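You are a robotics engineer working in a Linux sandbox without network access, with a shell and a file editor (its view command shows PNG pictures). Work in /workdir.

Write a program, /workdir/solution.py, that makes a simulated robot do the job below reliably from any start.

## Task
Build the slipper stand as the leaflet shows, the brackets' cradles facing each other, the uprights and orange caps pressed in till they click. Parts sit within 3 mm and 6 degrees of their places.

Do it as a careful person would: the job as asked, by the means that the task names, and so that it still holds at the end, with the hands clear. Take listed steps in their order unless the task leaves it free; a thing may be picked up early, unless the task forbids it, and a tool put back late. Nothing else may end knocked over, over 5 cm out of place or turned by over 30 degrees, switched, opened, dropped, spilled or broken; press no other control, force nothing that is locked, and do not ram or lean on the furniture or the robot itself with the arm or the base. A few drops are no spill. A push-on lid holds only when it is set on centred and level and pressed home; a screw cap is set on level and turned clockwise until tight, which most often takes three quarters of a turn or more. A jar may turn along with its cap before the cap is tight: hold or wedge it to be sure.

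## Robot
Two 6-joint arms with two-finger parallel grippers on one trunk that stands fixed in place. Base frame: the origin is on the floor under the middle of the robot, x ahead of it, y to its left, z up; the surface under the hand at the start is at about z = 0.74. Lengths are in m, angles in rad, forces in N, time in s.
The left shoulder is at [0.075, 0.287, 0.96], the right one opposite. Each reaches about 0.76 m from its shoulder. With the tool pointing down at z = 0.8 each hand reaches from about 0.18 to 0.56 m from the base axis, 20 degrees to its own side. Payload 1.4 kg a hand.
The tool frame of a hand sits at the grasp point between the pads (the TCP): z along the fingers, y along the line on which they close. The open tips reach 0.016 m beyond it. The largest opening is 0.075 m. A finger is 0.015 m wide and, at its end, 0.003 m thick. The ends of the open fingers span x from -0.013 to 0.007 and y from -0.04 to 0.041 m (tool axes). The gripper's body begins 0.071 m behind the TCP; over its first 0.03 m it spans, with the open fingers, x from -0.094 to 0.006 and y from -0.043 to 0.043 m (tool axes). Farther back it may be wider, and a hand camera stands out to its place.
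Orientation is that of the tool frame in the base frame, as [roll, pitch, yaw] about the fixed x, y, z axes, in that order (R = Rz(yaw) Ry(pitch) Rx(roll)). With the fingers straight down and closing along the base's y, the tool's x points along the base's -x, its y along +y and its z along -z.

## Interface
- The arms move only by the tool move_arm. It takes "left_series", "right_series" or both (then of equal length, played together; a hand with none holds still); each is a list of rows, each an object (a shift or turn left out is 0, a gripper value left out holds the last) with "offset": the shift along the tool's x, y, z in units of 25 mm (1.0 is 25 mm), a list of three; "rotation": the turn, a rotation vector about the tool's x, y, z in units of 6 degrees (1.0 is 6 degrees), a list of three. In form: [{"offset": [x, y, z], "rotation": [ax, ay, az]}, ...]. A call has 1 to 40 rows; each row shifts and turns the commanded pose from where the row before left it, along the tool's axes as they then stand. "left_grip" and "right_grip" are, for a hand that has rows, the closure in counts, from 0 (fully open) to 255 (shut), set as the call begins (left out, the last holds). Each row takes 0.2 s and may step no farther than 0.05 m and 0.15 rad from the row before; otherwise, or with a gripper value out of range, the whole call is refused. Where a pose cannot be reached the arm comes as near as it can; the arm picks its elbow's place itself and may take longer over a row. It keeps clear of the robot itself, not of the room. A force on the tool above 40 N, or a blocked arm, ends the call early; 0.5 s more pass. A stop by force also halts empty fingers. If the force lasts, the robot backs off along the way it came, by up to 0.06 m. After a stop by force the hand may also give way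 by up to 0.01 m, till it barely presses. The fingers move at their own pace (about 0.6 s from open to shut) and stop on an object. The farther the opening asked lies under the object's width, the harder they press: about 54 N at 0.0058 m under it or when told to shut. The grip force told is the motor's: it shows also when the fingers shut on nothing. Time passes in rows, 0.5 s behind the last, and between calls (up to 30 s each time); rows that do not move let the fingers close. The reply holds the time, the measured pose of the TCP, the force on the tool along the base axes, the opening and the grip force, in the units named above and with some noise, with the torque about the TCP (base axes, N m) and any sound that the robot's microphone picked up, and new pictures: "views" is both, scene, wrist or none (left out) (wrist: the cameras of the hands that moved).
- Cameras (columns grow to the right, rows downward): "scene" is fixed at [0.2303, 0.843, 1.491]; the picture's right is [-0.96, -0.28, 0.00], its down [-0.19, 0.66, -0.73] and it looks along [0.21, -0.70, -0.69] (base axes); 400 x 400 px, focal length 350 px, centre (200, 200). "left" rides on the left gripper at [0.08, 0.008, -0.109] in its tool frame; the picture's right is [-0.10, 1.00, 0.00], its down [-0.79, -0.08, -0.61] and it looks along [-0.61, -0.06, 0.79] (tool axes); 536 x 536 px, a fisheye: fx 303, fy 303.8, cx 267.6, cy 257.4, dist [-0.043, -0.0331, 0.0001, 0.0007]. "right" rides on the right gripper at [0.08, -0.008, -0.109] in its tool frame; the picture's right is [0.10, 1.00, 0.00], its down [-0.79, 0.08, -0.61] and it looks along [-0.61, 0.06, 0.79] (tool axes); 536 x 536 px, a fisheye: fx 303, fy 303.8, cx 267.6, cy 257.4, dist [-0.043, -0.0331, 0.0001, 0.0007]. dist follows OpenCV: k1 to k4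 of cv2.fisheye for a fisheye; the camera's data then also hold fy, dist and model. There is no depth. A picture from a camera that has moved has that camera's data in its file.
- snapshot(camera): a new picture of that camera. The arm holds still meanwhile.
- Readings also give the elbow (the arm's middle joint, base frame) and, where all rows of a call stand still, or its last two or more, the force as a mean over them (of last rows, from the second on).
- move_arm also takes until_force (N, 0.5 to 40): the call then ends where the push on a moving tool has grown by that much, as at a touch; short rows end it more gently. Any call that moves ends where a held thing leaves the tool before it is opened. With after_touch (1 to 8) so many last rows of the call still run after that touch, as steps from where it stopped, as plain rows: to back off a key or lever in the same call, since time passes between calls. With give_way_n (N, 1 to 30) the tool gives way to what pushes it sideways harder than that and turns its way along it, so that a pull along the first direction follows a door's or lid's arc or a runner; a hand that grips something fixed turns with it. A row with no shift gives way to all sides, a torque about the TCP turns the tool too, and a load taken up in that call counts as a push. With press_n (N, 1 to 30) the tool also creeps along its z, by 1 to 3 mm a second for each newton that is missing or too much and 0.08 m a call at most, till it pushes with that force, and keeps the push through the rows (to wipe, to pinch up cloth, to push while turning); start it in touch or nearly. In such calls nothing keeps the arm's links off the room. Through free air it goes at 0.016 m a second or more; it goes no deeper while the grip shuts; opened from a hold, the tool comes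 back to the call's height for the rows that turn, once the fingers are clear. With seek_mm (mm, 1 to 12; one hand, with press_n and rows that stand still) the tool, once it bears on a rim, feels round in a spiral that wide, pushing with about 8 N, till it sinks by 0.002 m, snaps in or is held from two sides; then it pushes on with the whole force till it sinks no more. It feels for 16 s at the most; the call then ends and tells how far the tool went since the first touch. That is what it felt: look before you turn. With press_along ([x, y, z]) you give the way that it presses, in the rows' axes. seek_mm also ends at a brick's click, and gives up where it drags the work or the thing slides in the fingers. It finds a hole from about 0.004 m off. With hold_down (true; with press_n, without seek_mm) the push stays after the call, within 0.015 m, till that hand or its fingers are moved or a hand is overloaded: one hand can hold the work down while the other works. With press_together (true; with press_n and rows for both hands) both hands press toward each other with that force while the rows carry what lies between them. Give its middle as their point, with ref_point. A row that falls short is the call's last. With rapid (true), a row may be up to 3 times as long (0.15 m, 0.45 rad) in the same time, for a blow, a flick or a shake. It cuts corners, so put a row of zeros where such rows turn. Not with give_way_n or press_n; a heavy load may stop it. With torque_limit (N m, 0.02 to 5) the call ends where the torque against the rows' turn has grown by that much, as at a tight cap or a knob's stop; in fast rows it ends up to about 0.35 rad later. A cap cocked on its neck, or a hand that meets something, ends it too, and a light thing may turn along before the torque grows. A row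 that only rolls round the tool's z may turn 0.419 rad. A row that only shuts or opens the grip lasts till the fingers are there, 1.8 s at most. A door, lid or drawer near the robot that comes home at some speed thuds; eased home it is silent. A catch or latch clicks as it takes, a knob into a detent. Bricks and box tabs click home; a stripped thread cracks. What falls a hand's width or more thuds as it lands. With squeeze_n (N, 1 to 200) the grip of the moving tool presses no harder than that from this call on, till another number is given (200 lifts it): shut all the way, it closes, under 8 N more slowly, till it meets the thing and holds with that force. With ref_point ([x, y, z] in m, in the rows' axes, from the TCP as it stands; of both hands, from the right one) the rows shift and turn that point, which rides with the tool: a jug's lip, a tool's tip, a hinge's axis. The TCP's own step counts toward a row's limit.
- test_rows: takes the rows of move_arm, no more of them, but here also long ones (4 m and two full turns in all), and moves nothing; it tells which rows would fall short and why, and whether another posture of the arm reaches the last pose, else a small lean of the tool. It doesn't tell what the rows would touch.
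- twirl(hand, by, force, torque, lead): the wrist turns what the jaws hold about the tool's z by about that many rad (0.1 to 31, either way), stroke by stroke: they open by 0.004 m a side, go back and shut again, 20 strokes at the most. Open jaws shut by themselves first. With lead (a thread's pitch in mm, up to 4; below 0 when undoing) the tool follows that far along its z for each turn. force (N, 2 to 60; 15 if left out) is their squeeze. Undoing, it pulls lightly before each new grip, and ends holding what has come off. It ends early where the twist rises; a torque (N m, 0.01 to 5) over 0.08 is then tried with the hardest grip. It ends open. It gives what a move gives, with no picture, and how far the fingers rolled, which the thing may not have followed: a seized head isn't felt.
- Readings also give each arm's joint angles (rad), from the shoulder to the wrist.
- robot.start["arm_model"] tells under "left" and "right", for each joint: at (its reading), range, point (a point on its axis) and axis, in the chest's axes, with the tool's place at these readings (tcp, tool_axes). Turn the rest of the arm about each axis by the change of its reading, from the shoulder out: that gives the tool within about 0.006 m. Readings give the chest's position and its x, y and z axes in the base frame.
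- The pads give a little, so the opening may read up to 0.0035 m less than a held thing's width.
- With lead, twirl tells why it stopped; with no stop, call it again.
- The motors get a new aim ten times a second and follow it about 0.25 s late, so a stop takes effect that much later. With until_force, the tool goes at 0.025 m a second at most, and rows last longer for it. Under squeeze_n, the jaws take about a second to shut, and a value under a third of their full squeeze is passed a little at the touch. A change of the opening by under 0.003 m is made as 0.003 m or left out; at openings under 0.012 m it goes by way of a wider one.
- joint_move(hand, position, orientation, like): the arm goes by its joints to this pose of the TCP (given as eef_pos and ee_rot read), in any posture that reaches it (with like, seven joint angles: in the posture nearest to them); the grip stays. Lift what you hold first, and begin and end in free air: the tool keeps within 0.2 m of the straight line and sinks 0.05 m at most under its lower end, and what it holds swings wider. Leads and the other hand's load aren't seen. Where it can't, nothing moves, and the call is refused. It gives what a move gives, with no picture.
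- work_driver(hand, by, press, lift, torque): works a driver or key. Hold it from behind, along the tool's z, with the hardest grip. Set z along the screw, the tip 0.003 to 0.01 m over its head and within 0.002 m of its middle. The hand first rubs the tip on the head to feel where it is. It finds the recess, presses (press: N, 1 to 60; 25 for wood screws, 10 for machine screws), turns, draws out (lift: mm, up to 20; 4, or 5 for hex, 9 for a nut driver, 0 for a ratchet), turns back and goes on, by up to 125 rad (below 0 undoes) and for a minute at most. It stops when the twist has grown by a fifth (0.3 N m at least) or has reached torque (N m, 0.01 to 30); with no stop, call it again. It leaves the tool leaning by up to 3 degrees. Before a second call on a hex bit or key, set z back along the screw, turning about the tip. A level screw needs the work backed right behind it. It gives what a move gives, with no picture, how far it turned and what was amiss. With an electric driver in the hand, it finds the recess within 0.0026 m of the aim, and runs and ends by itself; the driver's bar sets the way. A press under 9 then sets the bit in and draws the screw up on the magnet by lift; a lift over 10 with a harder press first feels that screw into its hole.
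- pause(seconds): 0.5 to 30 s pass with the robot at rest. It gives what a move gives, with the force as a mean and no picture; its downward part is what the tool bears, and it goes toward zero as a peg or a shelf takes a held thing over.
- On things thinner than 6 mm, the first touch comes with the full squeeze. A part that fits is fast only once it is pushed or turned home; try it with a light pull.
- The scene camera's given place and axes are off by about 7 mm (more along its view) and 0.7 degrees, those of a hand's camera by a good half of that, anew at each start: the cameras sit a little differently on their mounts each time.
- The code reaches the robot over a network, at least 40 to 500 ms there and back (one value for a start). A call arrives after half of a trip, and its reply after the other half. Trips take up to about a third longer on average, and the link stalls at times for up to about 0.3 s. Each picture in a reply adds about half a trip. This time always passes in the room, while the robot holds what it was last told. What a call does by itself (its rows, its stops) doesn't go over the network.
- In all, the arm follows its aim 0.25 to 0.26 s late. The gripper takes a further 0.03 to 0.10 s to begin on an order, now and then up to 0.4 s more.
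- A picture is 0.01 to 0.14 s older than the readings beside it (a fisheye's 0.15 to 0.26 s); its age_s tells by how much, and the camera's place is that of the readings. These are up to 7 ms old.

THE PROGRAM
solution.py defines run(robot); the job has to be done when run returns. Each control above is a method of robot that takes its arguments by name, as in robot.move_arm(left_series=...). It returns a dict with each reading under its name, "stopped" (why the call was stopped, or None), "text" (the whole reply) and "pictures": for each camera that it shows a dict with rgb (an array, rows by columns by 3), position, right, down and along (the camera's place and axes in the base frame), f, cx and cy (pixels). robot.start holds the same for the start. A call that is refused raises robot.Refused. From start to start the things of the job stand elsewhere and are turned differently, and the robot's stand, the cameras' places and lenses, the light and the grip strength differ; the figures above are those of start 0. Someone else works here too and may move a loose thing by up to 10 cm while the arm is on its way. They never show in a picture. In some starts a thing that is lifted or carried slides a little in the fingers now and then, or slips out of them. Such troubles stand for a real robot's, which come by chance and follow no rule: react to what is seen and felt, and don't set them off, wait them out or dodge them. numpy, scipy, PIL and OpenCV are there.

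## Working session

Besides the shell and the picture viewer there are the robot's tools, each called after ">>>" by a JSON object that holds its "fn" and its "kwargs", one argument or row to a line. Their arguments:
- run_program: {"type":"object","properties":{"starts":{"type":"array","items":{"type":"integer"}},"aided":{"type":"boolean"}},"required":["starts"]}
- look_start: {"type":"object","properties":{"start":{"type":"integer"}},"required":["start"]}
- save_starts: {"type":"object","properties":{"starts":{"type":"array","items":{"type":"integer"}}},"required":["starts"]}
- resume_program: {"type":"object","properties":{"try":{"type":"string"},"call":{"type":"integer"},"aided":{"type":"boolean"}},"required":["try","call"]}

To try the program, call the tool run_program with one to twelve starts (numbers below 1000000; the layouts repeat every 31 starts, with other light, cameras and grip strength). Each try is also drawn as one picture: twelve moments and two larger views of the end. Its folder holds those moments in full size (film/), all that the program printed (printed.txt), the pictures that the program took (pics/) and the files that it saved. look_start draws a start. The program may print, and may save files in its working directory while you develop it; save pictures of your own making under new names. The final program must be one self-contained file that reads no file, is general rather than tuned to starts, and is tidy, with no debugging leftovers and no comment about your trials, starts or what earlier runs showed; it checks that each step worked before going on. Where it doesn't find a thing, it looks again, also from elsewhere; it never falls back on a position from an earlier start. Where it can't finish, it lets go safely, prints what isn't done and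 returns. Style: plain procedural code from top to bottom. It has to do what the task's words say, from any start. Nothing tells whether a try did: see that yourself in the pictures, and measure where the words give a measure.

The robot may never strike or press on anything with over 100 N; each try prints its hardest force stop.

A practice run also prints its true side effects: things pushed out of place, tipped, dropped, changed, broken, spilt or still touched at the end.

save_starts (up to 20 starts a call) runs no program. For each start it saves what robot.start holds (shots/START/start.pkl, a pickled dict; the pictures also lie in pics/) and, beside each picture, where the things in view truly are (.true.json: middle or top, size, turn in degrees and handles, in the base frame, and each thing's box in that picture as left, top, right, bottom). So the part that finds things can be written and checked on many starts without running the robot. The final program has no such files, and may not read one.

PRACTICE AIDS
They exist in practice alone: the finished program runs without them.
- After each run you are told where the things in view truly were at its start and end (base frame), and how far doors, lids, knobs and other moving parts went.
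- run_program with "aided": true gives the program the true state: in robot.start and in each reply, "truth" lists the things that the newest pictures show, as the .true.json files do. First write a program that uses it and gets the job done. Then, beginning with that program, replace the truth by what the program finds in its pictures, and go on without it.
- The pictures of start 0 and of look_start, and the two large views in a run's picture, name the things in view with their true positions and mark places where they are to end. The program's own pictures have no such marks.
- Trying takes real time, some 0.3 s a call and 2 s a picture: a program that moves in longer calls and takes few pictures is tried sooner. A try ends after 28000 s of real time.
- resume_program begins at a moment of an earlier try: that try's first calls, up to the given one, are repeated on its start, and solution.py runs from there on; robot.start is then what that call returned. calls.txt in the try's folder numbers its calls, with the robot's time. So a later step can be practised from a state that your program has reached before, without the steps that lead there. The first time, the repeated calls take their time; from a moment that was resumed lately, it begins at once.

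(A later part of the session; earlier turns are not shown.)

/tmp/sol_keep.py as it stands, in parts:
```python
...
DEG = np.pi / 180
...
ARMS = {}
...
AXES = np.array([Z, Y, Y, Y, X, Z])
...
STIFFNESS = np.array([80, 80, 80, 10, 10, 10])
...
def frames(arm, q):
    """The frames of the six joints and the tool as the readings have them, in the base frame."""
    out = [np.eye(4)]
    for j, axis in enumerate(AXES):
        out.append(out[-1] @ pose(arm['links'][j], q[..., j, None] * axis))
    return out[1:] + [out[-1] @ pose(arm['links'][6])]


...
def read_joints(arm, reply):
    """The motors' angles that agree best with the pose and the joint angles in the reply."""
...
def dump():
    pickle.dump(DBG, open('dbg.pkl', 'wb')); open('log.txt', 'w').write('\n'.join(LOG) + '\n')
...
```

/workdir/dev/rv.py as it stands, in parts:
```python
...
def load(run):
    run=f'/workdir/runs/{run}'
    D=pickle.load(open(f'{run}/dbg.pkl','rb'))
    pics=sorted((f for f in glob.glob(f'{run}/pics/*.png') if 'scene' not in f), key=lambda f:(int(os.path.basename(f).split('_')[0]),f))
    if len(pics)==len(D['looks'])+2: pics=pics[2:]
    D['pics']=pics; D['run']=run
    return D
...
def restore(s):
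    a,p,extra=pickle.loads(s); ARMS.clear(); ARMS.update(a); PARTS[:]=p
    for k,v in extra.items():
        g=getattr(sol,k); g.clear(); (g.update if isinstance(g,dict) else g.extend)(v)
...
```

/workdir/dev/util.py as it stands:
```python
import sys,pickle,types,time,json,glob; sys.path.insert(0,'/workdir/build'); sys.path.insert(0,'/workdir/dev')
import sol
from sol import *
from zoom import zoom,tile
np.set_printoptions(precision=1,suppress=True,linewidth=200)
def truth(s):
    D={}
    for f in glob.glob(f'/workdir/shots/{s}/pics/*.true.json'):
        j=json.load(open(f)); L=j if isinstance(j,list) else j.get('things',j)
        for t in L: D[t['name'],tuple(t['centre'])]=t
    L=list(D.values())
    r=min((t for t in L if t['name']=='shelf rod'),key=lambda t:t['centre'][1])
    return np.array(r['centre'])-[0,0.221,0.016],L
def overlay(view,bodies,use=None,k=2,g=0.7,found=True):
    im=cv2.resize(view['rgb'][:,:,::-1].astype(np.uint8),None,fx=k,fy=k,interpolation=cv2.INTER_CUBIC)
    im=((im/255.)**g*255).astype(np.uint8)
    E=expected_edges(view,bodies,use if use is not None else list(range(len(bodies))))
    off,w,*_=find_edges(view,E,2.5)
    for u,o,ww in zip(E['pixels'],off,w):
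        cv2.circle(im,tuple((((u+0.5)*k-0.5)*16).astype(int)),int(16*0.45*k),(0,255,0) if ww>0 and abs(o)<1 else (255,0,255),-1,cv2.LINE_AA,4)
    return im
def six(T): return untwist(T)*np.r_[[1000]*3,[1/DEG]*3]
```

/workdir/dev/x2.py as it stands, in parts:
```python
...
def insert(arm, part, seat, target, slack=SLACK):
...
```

View /workdir/v/a.png

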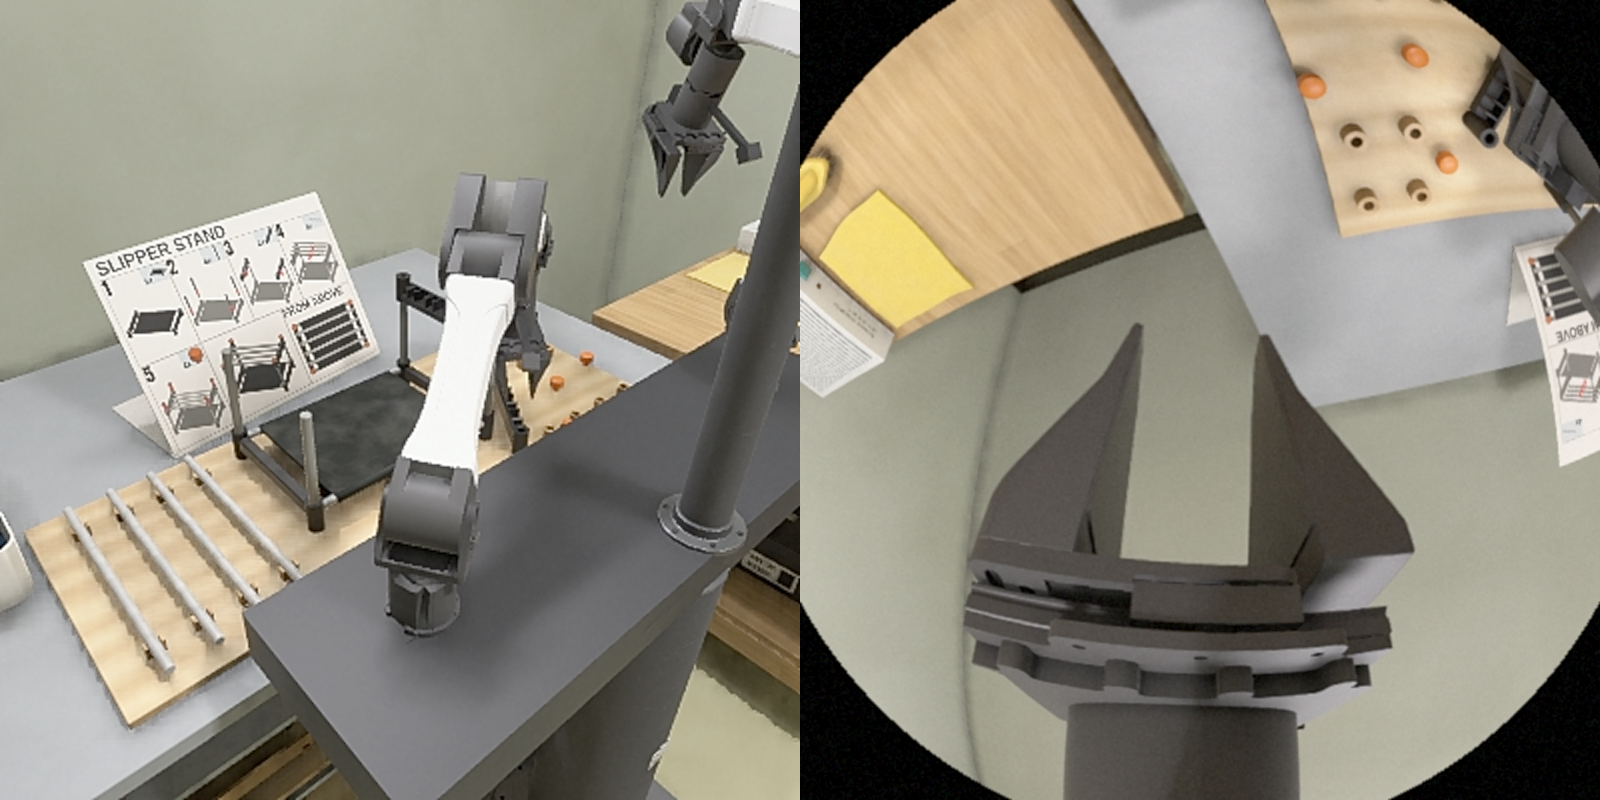

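```bash
cd /workdir && cat dev/dbg.py | head -70; cat > dev/_t.py <<'EOF'
import sys; sys.path.insert(0,'/workdir/dev')
from rv import *
np.set_printoptions(precision=3,suppress=True,linewidth=200)
D=load('018_start9')
for c in D['calls']:
    if 277<=c[0]<=302 or 93<=c[0]<=106: print(str(c)[:330])
EOF
python dev/_t.py
```

```text
# ================================================================ DEV ONLY
import copy, pickle, time, functools, traceback
np.set_printoptions(precision=1, suppress=True, linewidth=220)
DBG = dict(n=0, t=0.0, looks=[], calls=[], checks={})
def six(T): return untwist(T) * np.r_[[1000] * 3, [1 / DEG] * 3]
def mm(v): return np.asarray(v) * np.r_[[1000] * 3, [1 / DEG] * 3][:len(v)]
LOG = []
def say(*a): LOG.append(' '.join(['[%d %.0fs]' % (DBG['n'], DBG['t'])] + [str(x) for x in a]))
def snapshot_state():
    robots = {h: a.pop('robot') for h, a in ARMS.items()}
    extra = {k: globals()[k] for k in ('SEATS', 'VIEWS', 'HOME') if k in globals() and k != 'VIEWS'}
    s = pickle.dumps((ARMS, PARTS, extra))
    for h, r in robots.items(): ARMS[h]['robot'] = r
    return s
def restore_state(s, robot):
    a, p, extra = pickle.loads(s)
    ARMS.clear(); ARMS.update(a); PARTS[:] = p
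    for k, v in extra.items():
        g = globals()[k]; g.clear(); (g.update if isinstance(g, dict) else g.extend)(v)
    for arm in ARMS.values(): arm['robot'] = robot
def checkpoint(name):
    DBG['checks'][name] = (DBG['n'], snapshot_state()); say('CHECKPOINT', name)
class Proxy:
    def __init__(s, r): s.r = r; s.start = r.start; s.Refused = r.Refused
    def __getattr__(s, name):
        def call(**k):
            rep = getattr(s.r, name)(**k); DBG['n'] += 1; DBG['t'] = rep.get('time_s', DBG['t'])
            DBG['calls'].append((DBG['n'], name, {a: b for a, b in rep.items() if a not in ('pictures',)},
                                 {h: (a['aim'].copy(), a['sense'].copy()) for h, a in ARMS.items()}))
            if 'truth' in rep: DBG['truth'] = rep['truth']
            tail = [l for l in rep['text'].split('\n') if l and not l.startswith(('left_', 'right_', 'time_s', 'chest', 'left joints', 'right joints', 'stops so far'))]
            if name != 'snapshot' and tail: say('TEXT', name, ' / '.join(tail)[:300])
            return rep
        return call
def wrap(name):
    def deco(f):
        old = globals()[name]; globals()[name] = functools.partial(f, old); return f
    return deco
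@wrap('locate')
def _locate(old, arm, view, watched=()):
    DBG['looks'].append((DBG['n'], arm['hand'], snapshot_state(), [p['number'] for p in watched]))
    ps = [PARTS[0]] + [p for p in PARTS[1:] if p['pose'] is not None and (p['arm'] is arm or any(p is w for w in watched))]
    was = [(p['pose'] if p['arm'] is None else p['hold']).copy() for p in ps]
    before = tool_of(arm); ok = old(arm, view, watched)
    def diff(a, b): return mm(np.r_[b[:3, 3] - a[:3, 3], untwist(b @ inv(a))[3:]])
    say('look', arm['hand'], ok, '%.2f' % view['share'], 'jump', -mm(miss_of(arm, before, np.zeros(3)))[:3], 'stand', diff(was[0], ps[0]['pose'])[[0, 1, 5]],
        *['| %s%d %d/%d %s' % (p['kind'], p['number'], p['seen'][1], p['seen'][0], diff(w, p['pose'] if p['arm'] is None else p['hold'])) for p, w in zip(ps[1:], was[1:])])
    return ok
def dump():
    pickle.dump(DBG, open('dbg.pkl', 'wb')); open('log.txt', 'w').write('\n'.join(LOG) + '\n')
def truth_of(name):
    b = DBG.get('board')
    return [(mm(np.array(t['centre']) - b), t['yaw'], t['tilt']) for t in DBG.get('truth', []) if name in t['name']]
(93, 'move_arm', {'stopped': None, 'text': "time_s: 191.7\nleft_eef_pos: [0.285, 0.4113, 1.0728]\nleft_ee_rot: [3.138, 0.515, -2.678]\nleft_ft_force: [0.9, 0.6, 1.0]\nleft_ft_torque: [-0.05, 0.02, -0.04]\nleft_grip_width: 0.0\nleft_grasp_force: 43.4\nleft_joint angles: [-0.454, -0.323, 0.0, 1.756, 1.194, 1.58, 0.009]\nleft_elbow
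(94, 'move_arm', {'stopped': None, 'text': "time_s: 192.7\nleft_eef_pos: [0.285, 0.4113, 1.0728]\nleft_ee_rot: [3.138, 0.515, -2.676]\nleft_ft_force: [0.8, 0.4, 2.0]\nleft_ft_torque: [-0.02, 0.06, -0.05]\nleft_grip_width: 0.0\nleft_grasp_force: 43.4\nleft_joint angles: [-0.454, -0.323, 0.0, 1.756, 1.194, 1.58, 0.009]\nleft_elbow
(95, 'snapshot', {'stopped': None, 'text': 'taken', 'taken': '', 'truth': [{'name': 'side bracket', 'centre': [0.405, -0.106, 0.772], 'size': [0.025, 0.214, 0.04], 'yaw': -90.0, 'tilt': 0, 'foot_top_z': [0.752, 0.792]}, {'name': 'side bracket', 'centre': [0.405, -0.164, 0.772], 'size': [0.025, 0.214, 0.04], 'yaw': 90.0, 'tilt': 
(96, 'move_arm', {'stopped': 'stopped in row 4 (right hand): the arm was blocked; the commanded pose is now the measured one', 'text': "time_s: 195.1\nleft_eef_pos: [0.2851, 0.4108, 1.0727]\nleft_ee_rot: [3.14, 0.515, -2.678]\nleft_ft_force: [-0.1, 1.2, 0.5]\nleft_ft_torque: [-0.01, 0.01, -0.02]\nleft_grip_width: 0.0\nleft_grasp
(97, 'joint_move', {'stopped': None, 'text': 'time_s: 196.0\nleft_eef_pos: [0.2851, 0.4108, 1.0727]\nleft_ee_rot: [3.14, 0.515, -2.679]\nleft_ft_force: [-0.1, 0.9, 0.7]\nleft_ft_torque: [-0.02, -0.03, 0.0]\nleft_grip_width: 0.0\nleft_grasp_force: 44.1\nleft_joint angles: [-0.454, -0.323, 0.0, 1.756, 1.194, 1.578, 0.009]\nleft_el
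(98, 'snapshot', {'stopped': None, 'text': 'taken', 'taken': '', 'truth': [{'name': 'side bracket', 'centre': [0.405, -0.106, 0.772], 'size': [0.025, 0.214, 0.04], 'yaw': -90.0, 'tilt': 0, 'foot_top_z': [0.752, 0.792]}, {'name': 'side bracket', 'centre': [0.405, -0.164, 0.772], 'size': [0.025, 0.214, 0.04], 'yaw': 90.0, 'tilt': 
(99, 'move_arm', {'stopped': 'stopped in row 1 (right hand): the arm was blocked; the commanded pose is now the measured one', 'text': "time_s: 197.8\nleft_eef_pos: [0.2853, 0.4105, 1.0725]\nleft_ee_rot: [3.14, 0.515, -2.679]\nleft_ft_force: [-0.3, 0.0, 0.0]\nleft_ft_torque: [0.01, 0.0, 0.01]\nleft_grip_width: 0.0\nleft_grasp_fo
(100, 'joint_move', {'stopped': None, 'text': 'time_s: 198.7\nleft_eef_pos: [0.2853, 0.4105, 1.0724]\nleft_ee_rot: [3.14, 0.515, -2.679]\nleft_ft_force: [-0.3, -0.8, -0.4]\nleft_ft_torque: [-0.04, 0.0, -0.01]\nleft_grip_width: 0.0\nleft_grasp_force: 43.7\nleft_joint angles: [-0.452, -0.323, 0.0, 1.756, 1.194, 1.578, 0.009]\nleft
(101, 'move_arm', {'stopped': 'stopped in row 1 (right hand): the arm was blocked; the commanded pose is now the measured one', 'text': "time_s: 200.3\nleft_eef_pos: [0.2853, 0.4105, 1.0724]\nleft_ee_rot: [3.14, 0.515, -2.679]\nleft_ft_force: [0.5, 1.3, 0.4]\nleft_ft_torque: [0.0, 0.0, -0.02]\nleft_grip_width: 0.0\nleft_grasp_fo
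(102, 'joint_move', {'stopped': None, 'text': 'time_s: 201.1\nleft_eef_pos: [0.2853, 0.4105, 1.0724]\nleft_ee_rot: [3.14, 0.515, -2.679]\nleft_ft_force: [0.3, -0.1, 0.4]\nleft_ft_torque: [0.01, 0.01, -0.03]\nleft_grip_width: 0.0\nleft_grasp_force: 44.2\nleft_joint angles: [-0.452, -0.323, 0.0, 1.756, 1.194, 1.578, 0.009]\nleft_e
(103, 'move_arm', {'stopped': 'stopped in row 1 (right hand): the arm was blocked; the commanded pose is now the measured one', 'text': "time_s: 202.4\nleft_eef_pos: [0.2853, 0.4105, 1.0724]\nleft_ee_rot: [3.14, 0.515, -2.679]\nleft_ft_force: [0.8, 0.4, 0.3]\nleft_ft_torque: [0.05, 0.0, 0.01]\nleft_grip_width: 0.0\nleft_grasp_fo
(104, 'joint_move', {'stopped': None, 'text': 'time_s: 203.3\nleft_eef_pos: [0.2853, 0.4105, 1.0724]\nleft_ee_rot: [3.14, 0.515, -2.679]\nleft_ft_force: [0.4, -0.5, 0.1]\nleft_ft_torque: [0.01, -0.01, 0.0]\nleft_grip_width: 0.0\nleft_grasp_force: 43.9\nleft_joint angles: [-0.452, -0.323, 0.0, 1.756, 1.194, 1.578, 0.009]\nleft_el
(105, 'move_arm', {'stopped': 'stopped in row 1 (right hand): the arm was blocked; the commanded pose is now the measured one', 'text': "time_s: 204.6\nleft_eef_pos: [0.2853, 0.4105, 1.0724]\nleft_ee_rot: [3.14, 0.515, -2.679]\nleft_ft_force: [0.1, 0.1, 0.2]\nleft_ft_torque: [0.0, -0.02, -0.01]\nleft_grip_width: 0.0\nleft_grasp_
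(106, 'joint_move', {'stopped': None, 'text': 'time_s: 205.4\nleft_eef_pos: [0.2853, 0.4105, 1.0725]\nleft_ee_rot: [3.14, 0.515, -2.679]\nleft_ft_force: [-0.6, -0.5, 0.6]\nleft_ft_torque: [0.01, 0.02, 0.01]\nleft_grip_width: 0.0\nleft_grasp_force: 43.7\nleft_joint angles: [-0.452, -0.323, 0.0, 1.756, 1.194, 1.578, 0.009]\nleft_e
(277, 'snapshot', {'stopped': None, 'text': 'taken', 'taken': '', 'truth': [{'name': 'side bracket', 'centre': [0.325, -0.107, 0.772], 'size': [0.025, 0.214, 0.04], 'yaw': -125.0, 'tilt': 0, 'foot_top_z': [0.752, 0.792]}, {'name': 'side bracket', 'centre': [0.399, -0.038, 0.928], 'size': [0.025, 0.214, 0.04], 'yaw': 90.0, 'tilt'
(278, 'move_arm', {'stopped': None, 'text': "time_s: 497.9\nleft_eef_pos: [0.2841, 0.4086, 1.0691]\nleft_ee_rot: [3.136, 0.483, -2.712]\nleft_ft_force: [0.1, -0.2, 0.6]\nleft_ft_torque: [-0.09, 0.01, 0.01]\nleft_grip_width: 0.03\nleft_grasp_force: 0.0\nleft_joint angles: [-0.45, -0.305, 0.0, 1.751, 1.213, 1.567, -0.017]\nleft_el
(279, 'move_arm', {'stopped': None, 'text': "time_s: 506.6\nleft_eef_pos: [0.3941, -0.0485, 1.0397]\nleft_ee_rot: [-2.99, 0.51, 2.742]\nleft_ft_force: [-3.9, 3.7, -2.8]\nleft_ft_torque: [0.03, 0.09, -0.05]\nleft_grip_width: 0.037\nleft_grasp_force: 0.1\nleft_joint angles: [0.792, 0.555, 0.0, 0.915, 1.143, 1.614, 0.34]\nleft_elbo
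(280, 'move_arm', {'stopped': None, 'text': "time_s: 511.2\nleft_eef_pos: [0.3087, -0.1108, 0.8316]\nleft_ee_rot: [-3.109, 0.162, 2.545]\nleft_ft_force: [0.2, -1.1, 2.5]\nleft_ft_torque: [0.07, 0.01, 0.03]\nleft_grip_width: 0.037\nleft_grasp_force: 0.1\nleft_joint angles: [1.002, 0.934, 0.0, 1.04, 1.005, 1.604, 0.4]\nleft_elbow:
(281, 'snapshot', {'stopped': None, 'text': 'taken', 'taken': '', 'truth': [{'name': 'side bracket', 'centre': [0.325, -0.107, 0.772], 'size': [0.025, 0.214, 0.04], 'yaw': -125.0, 'tilt': 0, 'foot_top_z': [0.752, 0.792]}, {'name': 'side bracket', 'centre': [0.399, -0.038, 0.928], 'size': [0.025, 0.214, 0.04], 'yaw': 90.0, 'tilt'
(282, 'move_arm', {'stopped': None, 'text': "time_s: 513.7\nleft_eef_pos: [0.3092, -0.1106, 0.8025]\nleft_ee_rot: [-3.119, 0.152, 2.541]\nleft_ft_force: [-2.1, 1.8, 2.7]\nleft_ft_torque: [0.1, 0.02, 0.08]\nleft_grip_width: 0.037\nleft_grasp_force: 0.0\nleft_joint angles: [1.004, 0.983, 0.0, 1.068, 0.942, 1.609, 0.398]\nleft_elbo
(283, 'snapshot', {'stopped': None, 'text': 'taken', 'taken': '', 'truth': [{'name': 'side bracket', 'centre': [0.325, -0.107, 0.772], 'size': [0.025, 0.214, 0.04], 'yaw': -125.0, 'tilt': 0, 'foot_top_z': [0.752, 0.792]}, {'name': 'side bracket', 'centre': [0.399, -0.038, 0.928], 'size': [0.025, 0.214, 0.04], 'yaw': 90.0, 'tilt'
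(284, 'move_arm', {'stopped': None, 'text': "time_s: 515.9\nleft_eef_pos: [0.3089, -0.1111, 0.8017]\nleft_ee_rot: [-3.117, 0.15, 2.541]\nleft_ft_force: [-6.2, 7.1, 8.4]\nleft_ft_torque: [0.15, -0.11, 0.11]\nleft_grip_width: 0.037\nleft_grasp_force: 0.1\nleft_joint angles: [1.004, 0.986, 0.0, 1.066, 0.941, 1.607, 0.4]\nleft_elbow
(285, 'move_arm', {'stopped': None, 'text': "time_s: 516.7\nleft_eef_pos: [0.31, -0.1105, 0.8005]\nleft_ee_rot: [-3.114, 0.145, 2.546]\nleft_ft_force: [-8.5, 5.3, 17.6]\nleft_ft_torque: [0.33, -0.16, 0.09]\nleft_grip_width: 0.0368\nleft_grasp_force: 0.1\nleft_joint angles: [0.998, 0.993, 0.0, 1.058, 0.948, 1.602, 0.4]\nleft_elbo
(286, 'move_arm', {'stopped': None, 'text': "time_s: 517.5\nleft_eef_pos: [0.3114, -0.11, 0.7997]\nleft_ee_rot: [-3.089, 0.12, 2.56]\nleft_ft_force: [-11.3, 4.4, 25.7]\nleft_ft_torque: [0.41, -0.18, 0.09]\nleft_grip_width: 0.0366\nleft_grasp_force: 0.0\nleft_joint angles: [0.984, 1.011, 0.0, 1.028, 0.97, 1.571, 0.4]\nleft_elbow:
(287, 'move_arm', {'stopped': None, 'text': "time_s: 518.3\nleft_eef_pos: [0.3121, -0.1084, 0.7948]\nleft_ee_rot: [-3.072, 0.098, 2.571]\nleft_ft_force: [-12.2, 5.3, 30.9]\nleft_ft_torque: [0.48, -0.2, 0.13]\nleft_grip_width: 0.0364\nleft_grasp_force: 0.1\nleft_joint angles: [0.972, 1.03, 0.0, 1.014, 0.981, 1.545, 0.4]\nleft_elb
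(288, 'move_arm', {'stopped': None, 'text': "time_s: 519.2\nleft_eef_pos: [0.3125, -0.1081, 0.7939]\nleft_ee_rot: [-3.073, 0.091, 2.573]\nleft_ft_force: [-12.7, 3.2, 36.4]\nleft_ft_torque: [0.52, -0.09, 0.17]\nleft_grip_width: 0.0364\nleft_grasp_force: 0.0\nleft_joint angles: [0.972, 1.038, 0.0, 1.0, 0.991, 1.543, 0.4]\nleft_elb
(289, 'move_arm', {'stopped': 'stopped in row 1 (left hand): the force on the tool passed its limit at 42 N (the readings are from after the stop); the commanded pose is now the measured one', 'text': "time_s: 520.2\nleft_eef_pos: [0.3303, -0.1142, 0.8021]\nleft_ee_rot: [-3.11, 0.172, 2.575]\nleft_ft_force: [3.2, -2.0, 6.4]\nlef
(290, 'joint_move', {'stopped': None, 'text': 'time_s: 521.1\nleft_eef_pos: [0.3298, -0.1152, 0.8035]\nleft_ee_rot: [-3.103, 0.173, 2.576]\nleft_ft_force: [-0.4, 0.7, 3.6]\nleft_ft_torque: [-0.01, -0.04, 0.01]\nleft_grip_width: 0.037\nleft_grasp_force: 0.2\nleft_joint angles: [0.97, 1.026, 0.0, 0.981, 0.96, 1.602, 0.4]\nleft_elb
(291, 'move_arm', {'stopped': None, 'text': "time_s: 521.9\nleft_eef_pos: [0.3292, -0.1146, 0.8015]\nleft_ee_rot: [-3.109, 0.171, 2.573]\nleft_ft_force: [-3.3, 4.4, 9.2]\nleft_ft_torque: [0.11, -0.05, 0.05]\nleft_grip_width: 0.037\nleft_grasp_force: 0.1\nleft_joint angles: [0.972, 1.03, 0.0, 0.981, 0.96, 1.607, 0.398]\nleft_elbo
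(292, 'move_arm', {'stopped': None, 'text': "time_s: 522.7\nleft_eef_pos: [0.328, -0.1149, 0.8002]\nleft_ee_rot: [-3.117, 0.171, 2.566]\nleft_ft_force: [-2.7, 2.7, 17.7]\nleft_ft_torque: [0.24, -0.11, 0.12]\nleft_grip_width: 0.0368\nleft_grasp_force: 0.0\nleft_joint angles: [0.977, 1.033, 0.0, 0.981, 0.962, 1.614, 0.396]\nleft_e
(293, 'move_arm', {'stopped': None, 'text': "time_s: 523.6\nleft_eef_pos: [0.327, -0.1146, 0.7986]\nleft_ee_rot: [-3.117, 0.164, 2.562]\nleft_ft_force: [-1.2, 1.6, 28.6]\nleft_ft_torque: [0.39, -0.28, 0.18]\nleft_grip_width: 0.0368\nleft_grasp_force: 0.0\nleft_joint angles: [0.979, 1.04, 0.0, 0.974, 0.967, 1.613, 0.394]\nleft_el
(294, 'move_arm', {'stopped': None, 'text': "time_s: 524.4\nleft_eef_pos: [0.3251, -0.1115, 0.7917]\nleft_ee_rot: [-3.124, 0.148, 2.559]\nleft_ft_force: [-3.7, 3.5, 33.2]\nleft_ft_torque: [0.45, -0.41, 0.2]\nleft_grip_width: 0.0368\nleft_grasp_force: 0.1\nleft_joint angles: [0.977, 1.052, 0.0, 0.979, 0.967, 1.613, 0.391]\nleft_e
(295, 'move_arm', {'stopped': None, 'text': "time_s: 525.2\nleft_eef_pos: [0.3246, -0.1115, 0.7906]\nleft_ee_rot: [-3.128, 0.145, 2.554]\nleft_ft_force: [-1.8, 2.7, 38.4]\nleft_ft_torque: [0.67, -0.38, 0.18]\nleft_grip_width: 0.0368\nleft_grasp_force: 0.1\nleft_joint angles: [0.979, 1.056, 0.0, 0.976, 0.97, 1.613, 0.387]\nleft_e
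(296, 'move_arm', {'stopped': 'stopped in row 1 (left hand): the force on the tool passed its limit at 52 N (the readings are from after the stop); the commanded pose is now the measured one', 'text': "time_s: 526.1\nleft_eef_pos: [0.3303, -0.1098, 0.8013]\nleft_ee_rot: [3.142, 0.164, 2.541]\nleft_ft_force: [-0.4, 0.1, 1.4]\nlef
(297, 'joint_move', {'stopped': None, 'text': 'time_s: 527.0\nleft_eef_pos: [0.3309, -0.1099, 0.8024]\nleft_ee_rot: [-3.138, 0.164, 2.543]\nleft_ft_force: [0.2, 0.1, 0.2]\nleft_ft_torque: [0.0, -0.02, 0.0]\nleft_grip_width: 0.0262\nleft_grasp_force: 0.1\nleft_joint angles: [0.974, 1.035, 0.0, 0.967, 0.984, 1.628, 0.37]\nleft_elb
(298, 'move_arm', {'stopped': None, 'text': "time_s: 528.4\nleft_eef_pos: [0.331, -0.11, 0.8025]\nleft_ee_rot: [-3.138, 0.164, 2.543]\nleft_ft_force: [0.3, -0.3, 0.5]\nleft_mean force: [0.12, 0.1, 0.05]\nleft_ft_torque: [0.05, 0.02, 0.0]\nleft_grip_width: 0.0372\nleft_grasp_force: 0.0\nleft_joint angles: [0.974, 1.035, 0.0, 0.96
(299, 'move_arm', {'stopped': None, 'text': "time_s: 530.7\nleft_eef_pos: [0.3293, -0.1076, 0.8491]\nleft_ee_rot: [-3.136, 0.166, 2.541]\nleft_ft_force: [0.3, -0.3, -2.3]\nleft_ft_torque: [-0.08, -0.01, -0.02]\nleft_grip_width: 0.0372\nleft_grasp_force: 0.1\nleft_joint angles: [0.974, 0.983, 0.0, 0.881, 1.122, 1.627, 0.368]\nlef
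(300, 'move_arm', {'stopped': None, 'text': "time_s: 539.7\nleft_eef_pos: [0.2848, 0.3336, 1.1721]\nleft_ee_rot: [-3.024, 0.749, -2.801]\nleft_ft_force: [1.1, -1.3, 1.9]\nleft_ft_torque: [-0.01, -0.11, 0.0]\nleft_grip_width: 0.0372\nleft_grasp_force: 0.0\nleft_joint angles: [-0.173, -0.417, 0.0, 1.459, 1.344, 1.569, 0.122]\nleft
(301, 'move_arm', {'stopped': None, 'text': "time_s: 544.7\nleft_eef_pos: [0.2914, 0.4164, 1.0635]\nleft_ee_rot: [3.135, 0.471, -2.679]\nleft_ft_force: [0.4, 0.3, 1.0]\nleft_ft_torque: [-0.09, 0.07, -0.01]\nleft_grip_width: 0.0372\nleft_grasp_force: 0.0\nleft_joint angles: [-0.461, -0.264, 0.0, 1.74, 1.196, 1.578, 0.002]\nleft_e
(302, 'move_arm', {'stopped': None, 'text': "time_s: 551.1\nleft_eef_pos: [0.291, 0.4166, 1.063]\nleft_ee_rot: [3.13, 0.468, -2.681]\nleft_ft_force: [-0.1, -0.3, 1.4]\nleft_ft_torque: [-0.07, 0.02, -0.02]\nleft_grip_width: 0.0372\nleft_grasp_force: 0.0\nleft_joint angles: [-0.461, -0.264, 0.0, 1.742, 1.196, 1.583, 0.0]\nleft_elb
```

```bash
cd /workdir && cat > dev/sync.py <<'EOF'
import sys; sys.path.insert(0,'/workdir/dev')
from rv import *
np.set_printoptions(precision=0,suppress=True,linewidth=200)
rows=[];ids=[]
for run in sorted(glob.glob('/workdir/runs/'+sys.argv[1])):
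    run=os.path.basename(run); D=load(run); restore(D['looks'][-1][2]); C=D['calls']
    prev={}
    for c,d in zip(C,C[1:]):
        if c[1]!='move_arm' or c[2]['stopped'] or d[1]=='joint_move': continue
        for h,arm in ARMS.items():
            if h not in d[3] or h not in c[3] or np.allclose(c[3][h][0],d[3][h][0]): continue
            m=read_joints(arm,c[2]); F=np.array(frames(arm,m)); ax=np.einsum('jab,jb->ja',F[:6,:3,:3],AXES)
            J=np.c_[np.cross(ax,F[6,:3,3]-F[:6,:3,3]),ax]
            tau=-J@np.r_[c[2][h+'_ft_force'],c[2][h+'_ft_torque']]
            rows.append(np.r_[d[3][h][0]-m,tau,m]); ids.append((run,c[0],h))
R=np.array(rows); pickle.dump((R,ids),open('/tmp/sync.pkl','wb'))
for j in range(6):
    a=np.polyfit(R[:,j],R[:,6+j],1); r=R[:,6+j]-np.polyval(a,R[:,j]); print(j,'slope %.1f off %.2f res sd %.2f  mad %.2f'%(a[0],a[1],r.std(),1.5*np.median(np.abs(r))))
res=R[:,:6]-R[:,6:12]/STIFFNESS
for k in np.argsort(-np.abs(res[:,0]))[:30]: print(ids[k],(R[k,:6]*1000),res[k]*1000,R[k,12:]/DEG)
EOF
python dev/sync.py '018_start*'
```

```text
0 slope 22.6 off 0.00 res sd 0.36  mad 0.30
1 slope 45.9 off 0.05 res sd 1.56  mad 1.57
2 slope 57.6 off 0.01 res sd 0.95  mad 0.78
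3 slope 9.0 off -0.05 res sd 0.76  mad 0.63
4 slope 8.1 off -0.01 res sd 0.18  mad 0.16
5 slope 3.6 off 0.00 res sd 0.09  mad 0.06
('018_start9', 287, 'left') [  93.  188.   20. -221. -149.   37.] [ 49.  38. -25. 118.  -8.   9.] [-56.  59.  58.  56.   1. -23.]
('018_start22', 548, 'right') [-46.   4.   1. -16.  19. -49.] [-44.   3.  10.  13.  -1. -39.] [-18.  27. 139. -35. -15. -11.]
('018_start22', 543, 'right') [-44. -49.  31.  -8. -20. -22.] [-43. -44.  24. -32.  -9. -31.] [-19.  17. 141. -27. -15. -11.]
('018_start22', 542, 'right') [-43. -46.  32. -16. -21. -21.] [-42. -40.  26. -36.  -9. -25.] [-18.  17. 139. -24. -15. -12.]
('018_start9', 285, 'left') [  66.  132.  -24. -109.  -58.   30.] [ 41.  51. -40. 141.   3.  23.] [-57.  57.  61.  54.  -2. -23.]
('018_start9', 288, 'left') [  92.  214.   33. -269. -221.   52.] [ 39.  30. -31.  57. -35.   9.] [-56.  60.  57.  57.   2. -23.]
('018_start22', 552, 'right') [-43.   2.   7.  16.  18. -48.] [-39.  -0.  10.  22.  -2. -42.] [-18.  29. 137. -36. -14. -12.]
('018_start22', 553, 'right') [-44.   1.   7.  21.  19. -47.] [-38.  -3.  11.  27.  -8. -41.] [-18.  29. 137. -36. -14. -12.]
('018_start9', 286, 'left') [  80.  161.    5. -172. -104.   33.] [ 37.  36. -31. 116.  19.  12.] [-56.  58.  59.  56.   0. -23.]
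('018_start9', 280, 'left') [ 38.  50. -13. -18.  -6.  24.] [ 36.  35. -23. -36.   0.  18.] [-57.  54.  60.  58.  -2. -23.]
('018_start22', 545, 'right') [-37.   1.   2. -16. -18. -45.] [-36.  -3.   8.   5. -25. -34.] [-18.  24. 140. -32. -15. -11.]
('018_start9', 282, 'left') [ 40.  57. -19. -26. -37.  24.] [ 36.  48. -15.  49. -25.  18.] [-57.  56.  61.  54.  -2. -23.]
('018_start22', 551, 'right') [-40.   3.   6.  11.  18. -50.] [-35.   3.  15.  43.  -9. -43.] [-18.  29. 137. -36. -14. -12.]
('018_start22', 549, 'right') [-41.   5.   3. -22.  21. -53.] [-33.   3.  12.   7. -16. -37.] [-19.  28. 139. -36. -14. -11.]
('018_start9', 284, 'left') [ 41.  91. -33. -63. -40.  28.] [ 33.  62. -22. 175. -24.  29.] [-58.  56.  61.  54.  -2. -23.]
('018_start22', 547, 'right') [-33.   2.  -0.  -7. -15. -44.] [-31.  -2.   6.  13. -26. -36.] [-18.  27. 139. -35. -15. -11.]
('018_start22', 550, 'right') [-28.   2.   5. -16.  19. -52.] [-29.   1.  14.  14.  14. -45.] [-17.  29. 137. -36. -14. -12.]
('018_start30', 220, 'right') [ 10.  23. -10. -16. -17.  19.] [ 26.  37.  14. 141. -32. -21.] [-16.  64.  46.  59. -29. 105.]
('018_start22', 556, 'right') [-24. -45.  -1.  20.  23. -20.] [-25. -30.  13.  70.  29. -27.] [-18.  21. 137. -26. -14. -12.]
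('018_start18', 681, 'right') [-16.  22. -26. -29.  27. -28.] [-24.  25. -12.  28.  -1.  -6.] [ 47.  22.  94.  61.  56. -85.]
('018_start18', 328, 'right') [  6.  31. -35.  28. -24.  13.] [ 24.  40. -15. 160. -13. -23.] [ -0.  41.  51.  78. -32. 100.]
('018_start9', 310, 'right') [-21. -49.   3.  36.  -6.  27.] [-24. -55. -19. -93. -10.  48.] [ 19.  27.  95.  57. -18.  76.]
('018_start18', 682, 'right') [-14.  24. -24. -18.  27. -17.] [-24.  22. -13.  41.  27.   4.] [ 46.  28.  93.  57.  56. -87.]
('018_start15', 269, 'right') [ -7.  44. -43.  26.  14.  10.] [-23.  53. -22. 197.  45. -23.] [-7. 71. 39. 57. 46. 78.]
('018_start9', 489, 'right') [-30.  11. -24.  -1.   0.  23.] [-23.  17.  -4. 135. -23.  19.] [22. 52. 75. 66.  1.  0.]
('018_start28', 209, 'left') [ -7.  30. -31.  14.  19. -15.] [-23.  41. -11. 128.  10.  13.] [   3.   42.   60.   71.   32. -102.]
('018_start9', 756, 'left') [  9.  28.  -1. -18.  24. -14.] [ 23.  16.   5.  57.   8. -35.] [-79.  41.  80.  76. -59.  69.]
('018_start9', 699, 'left') [ 10.  18.  -4. -19.  21. -13.] [ 23.  18.   7.  33.  24. -29.] [-77.  36.  88.  66. -59.  79.]
('018_start22', 538, 'right') [-16.  -2.  40. -36.   8. -27.] [-22.   7.  62. 118.  26.  -0.] [ -5.  53.  64.  63.  -3. -55.]
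('018_start9', 728, 'left') [ 5. 22. -9. 14. 21.  9.] [ 22.  12.  -4.  59.  -9. -14.] [-77.  38.  85.  71. -59.  75.]
```

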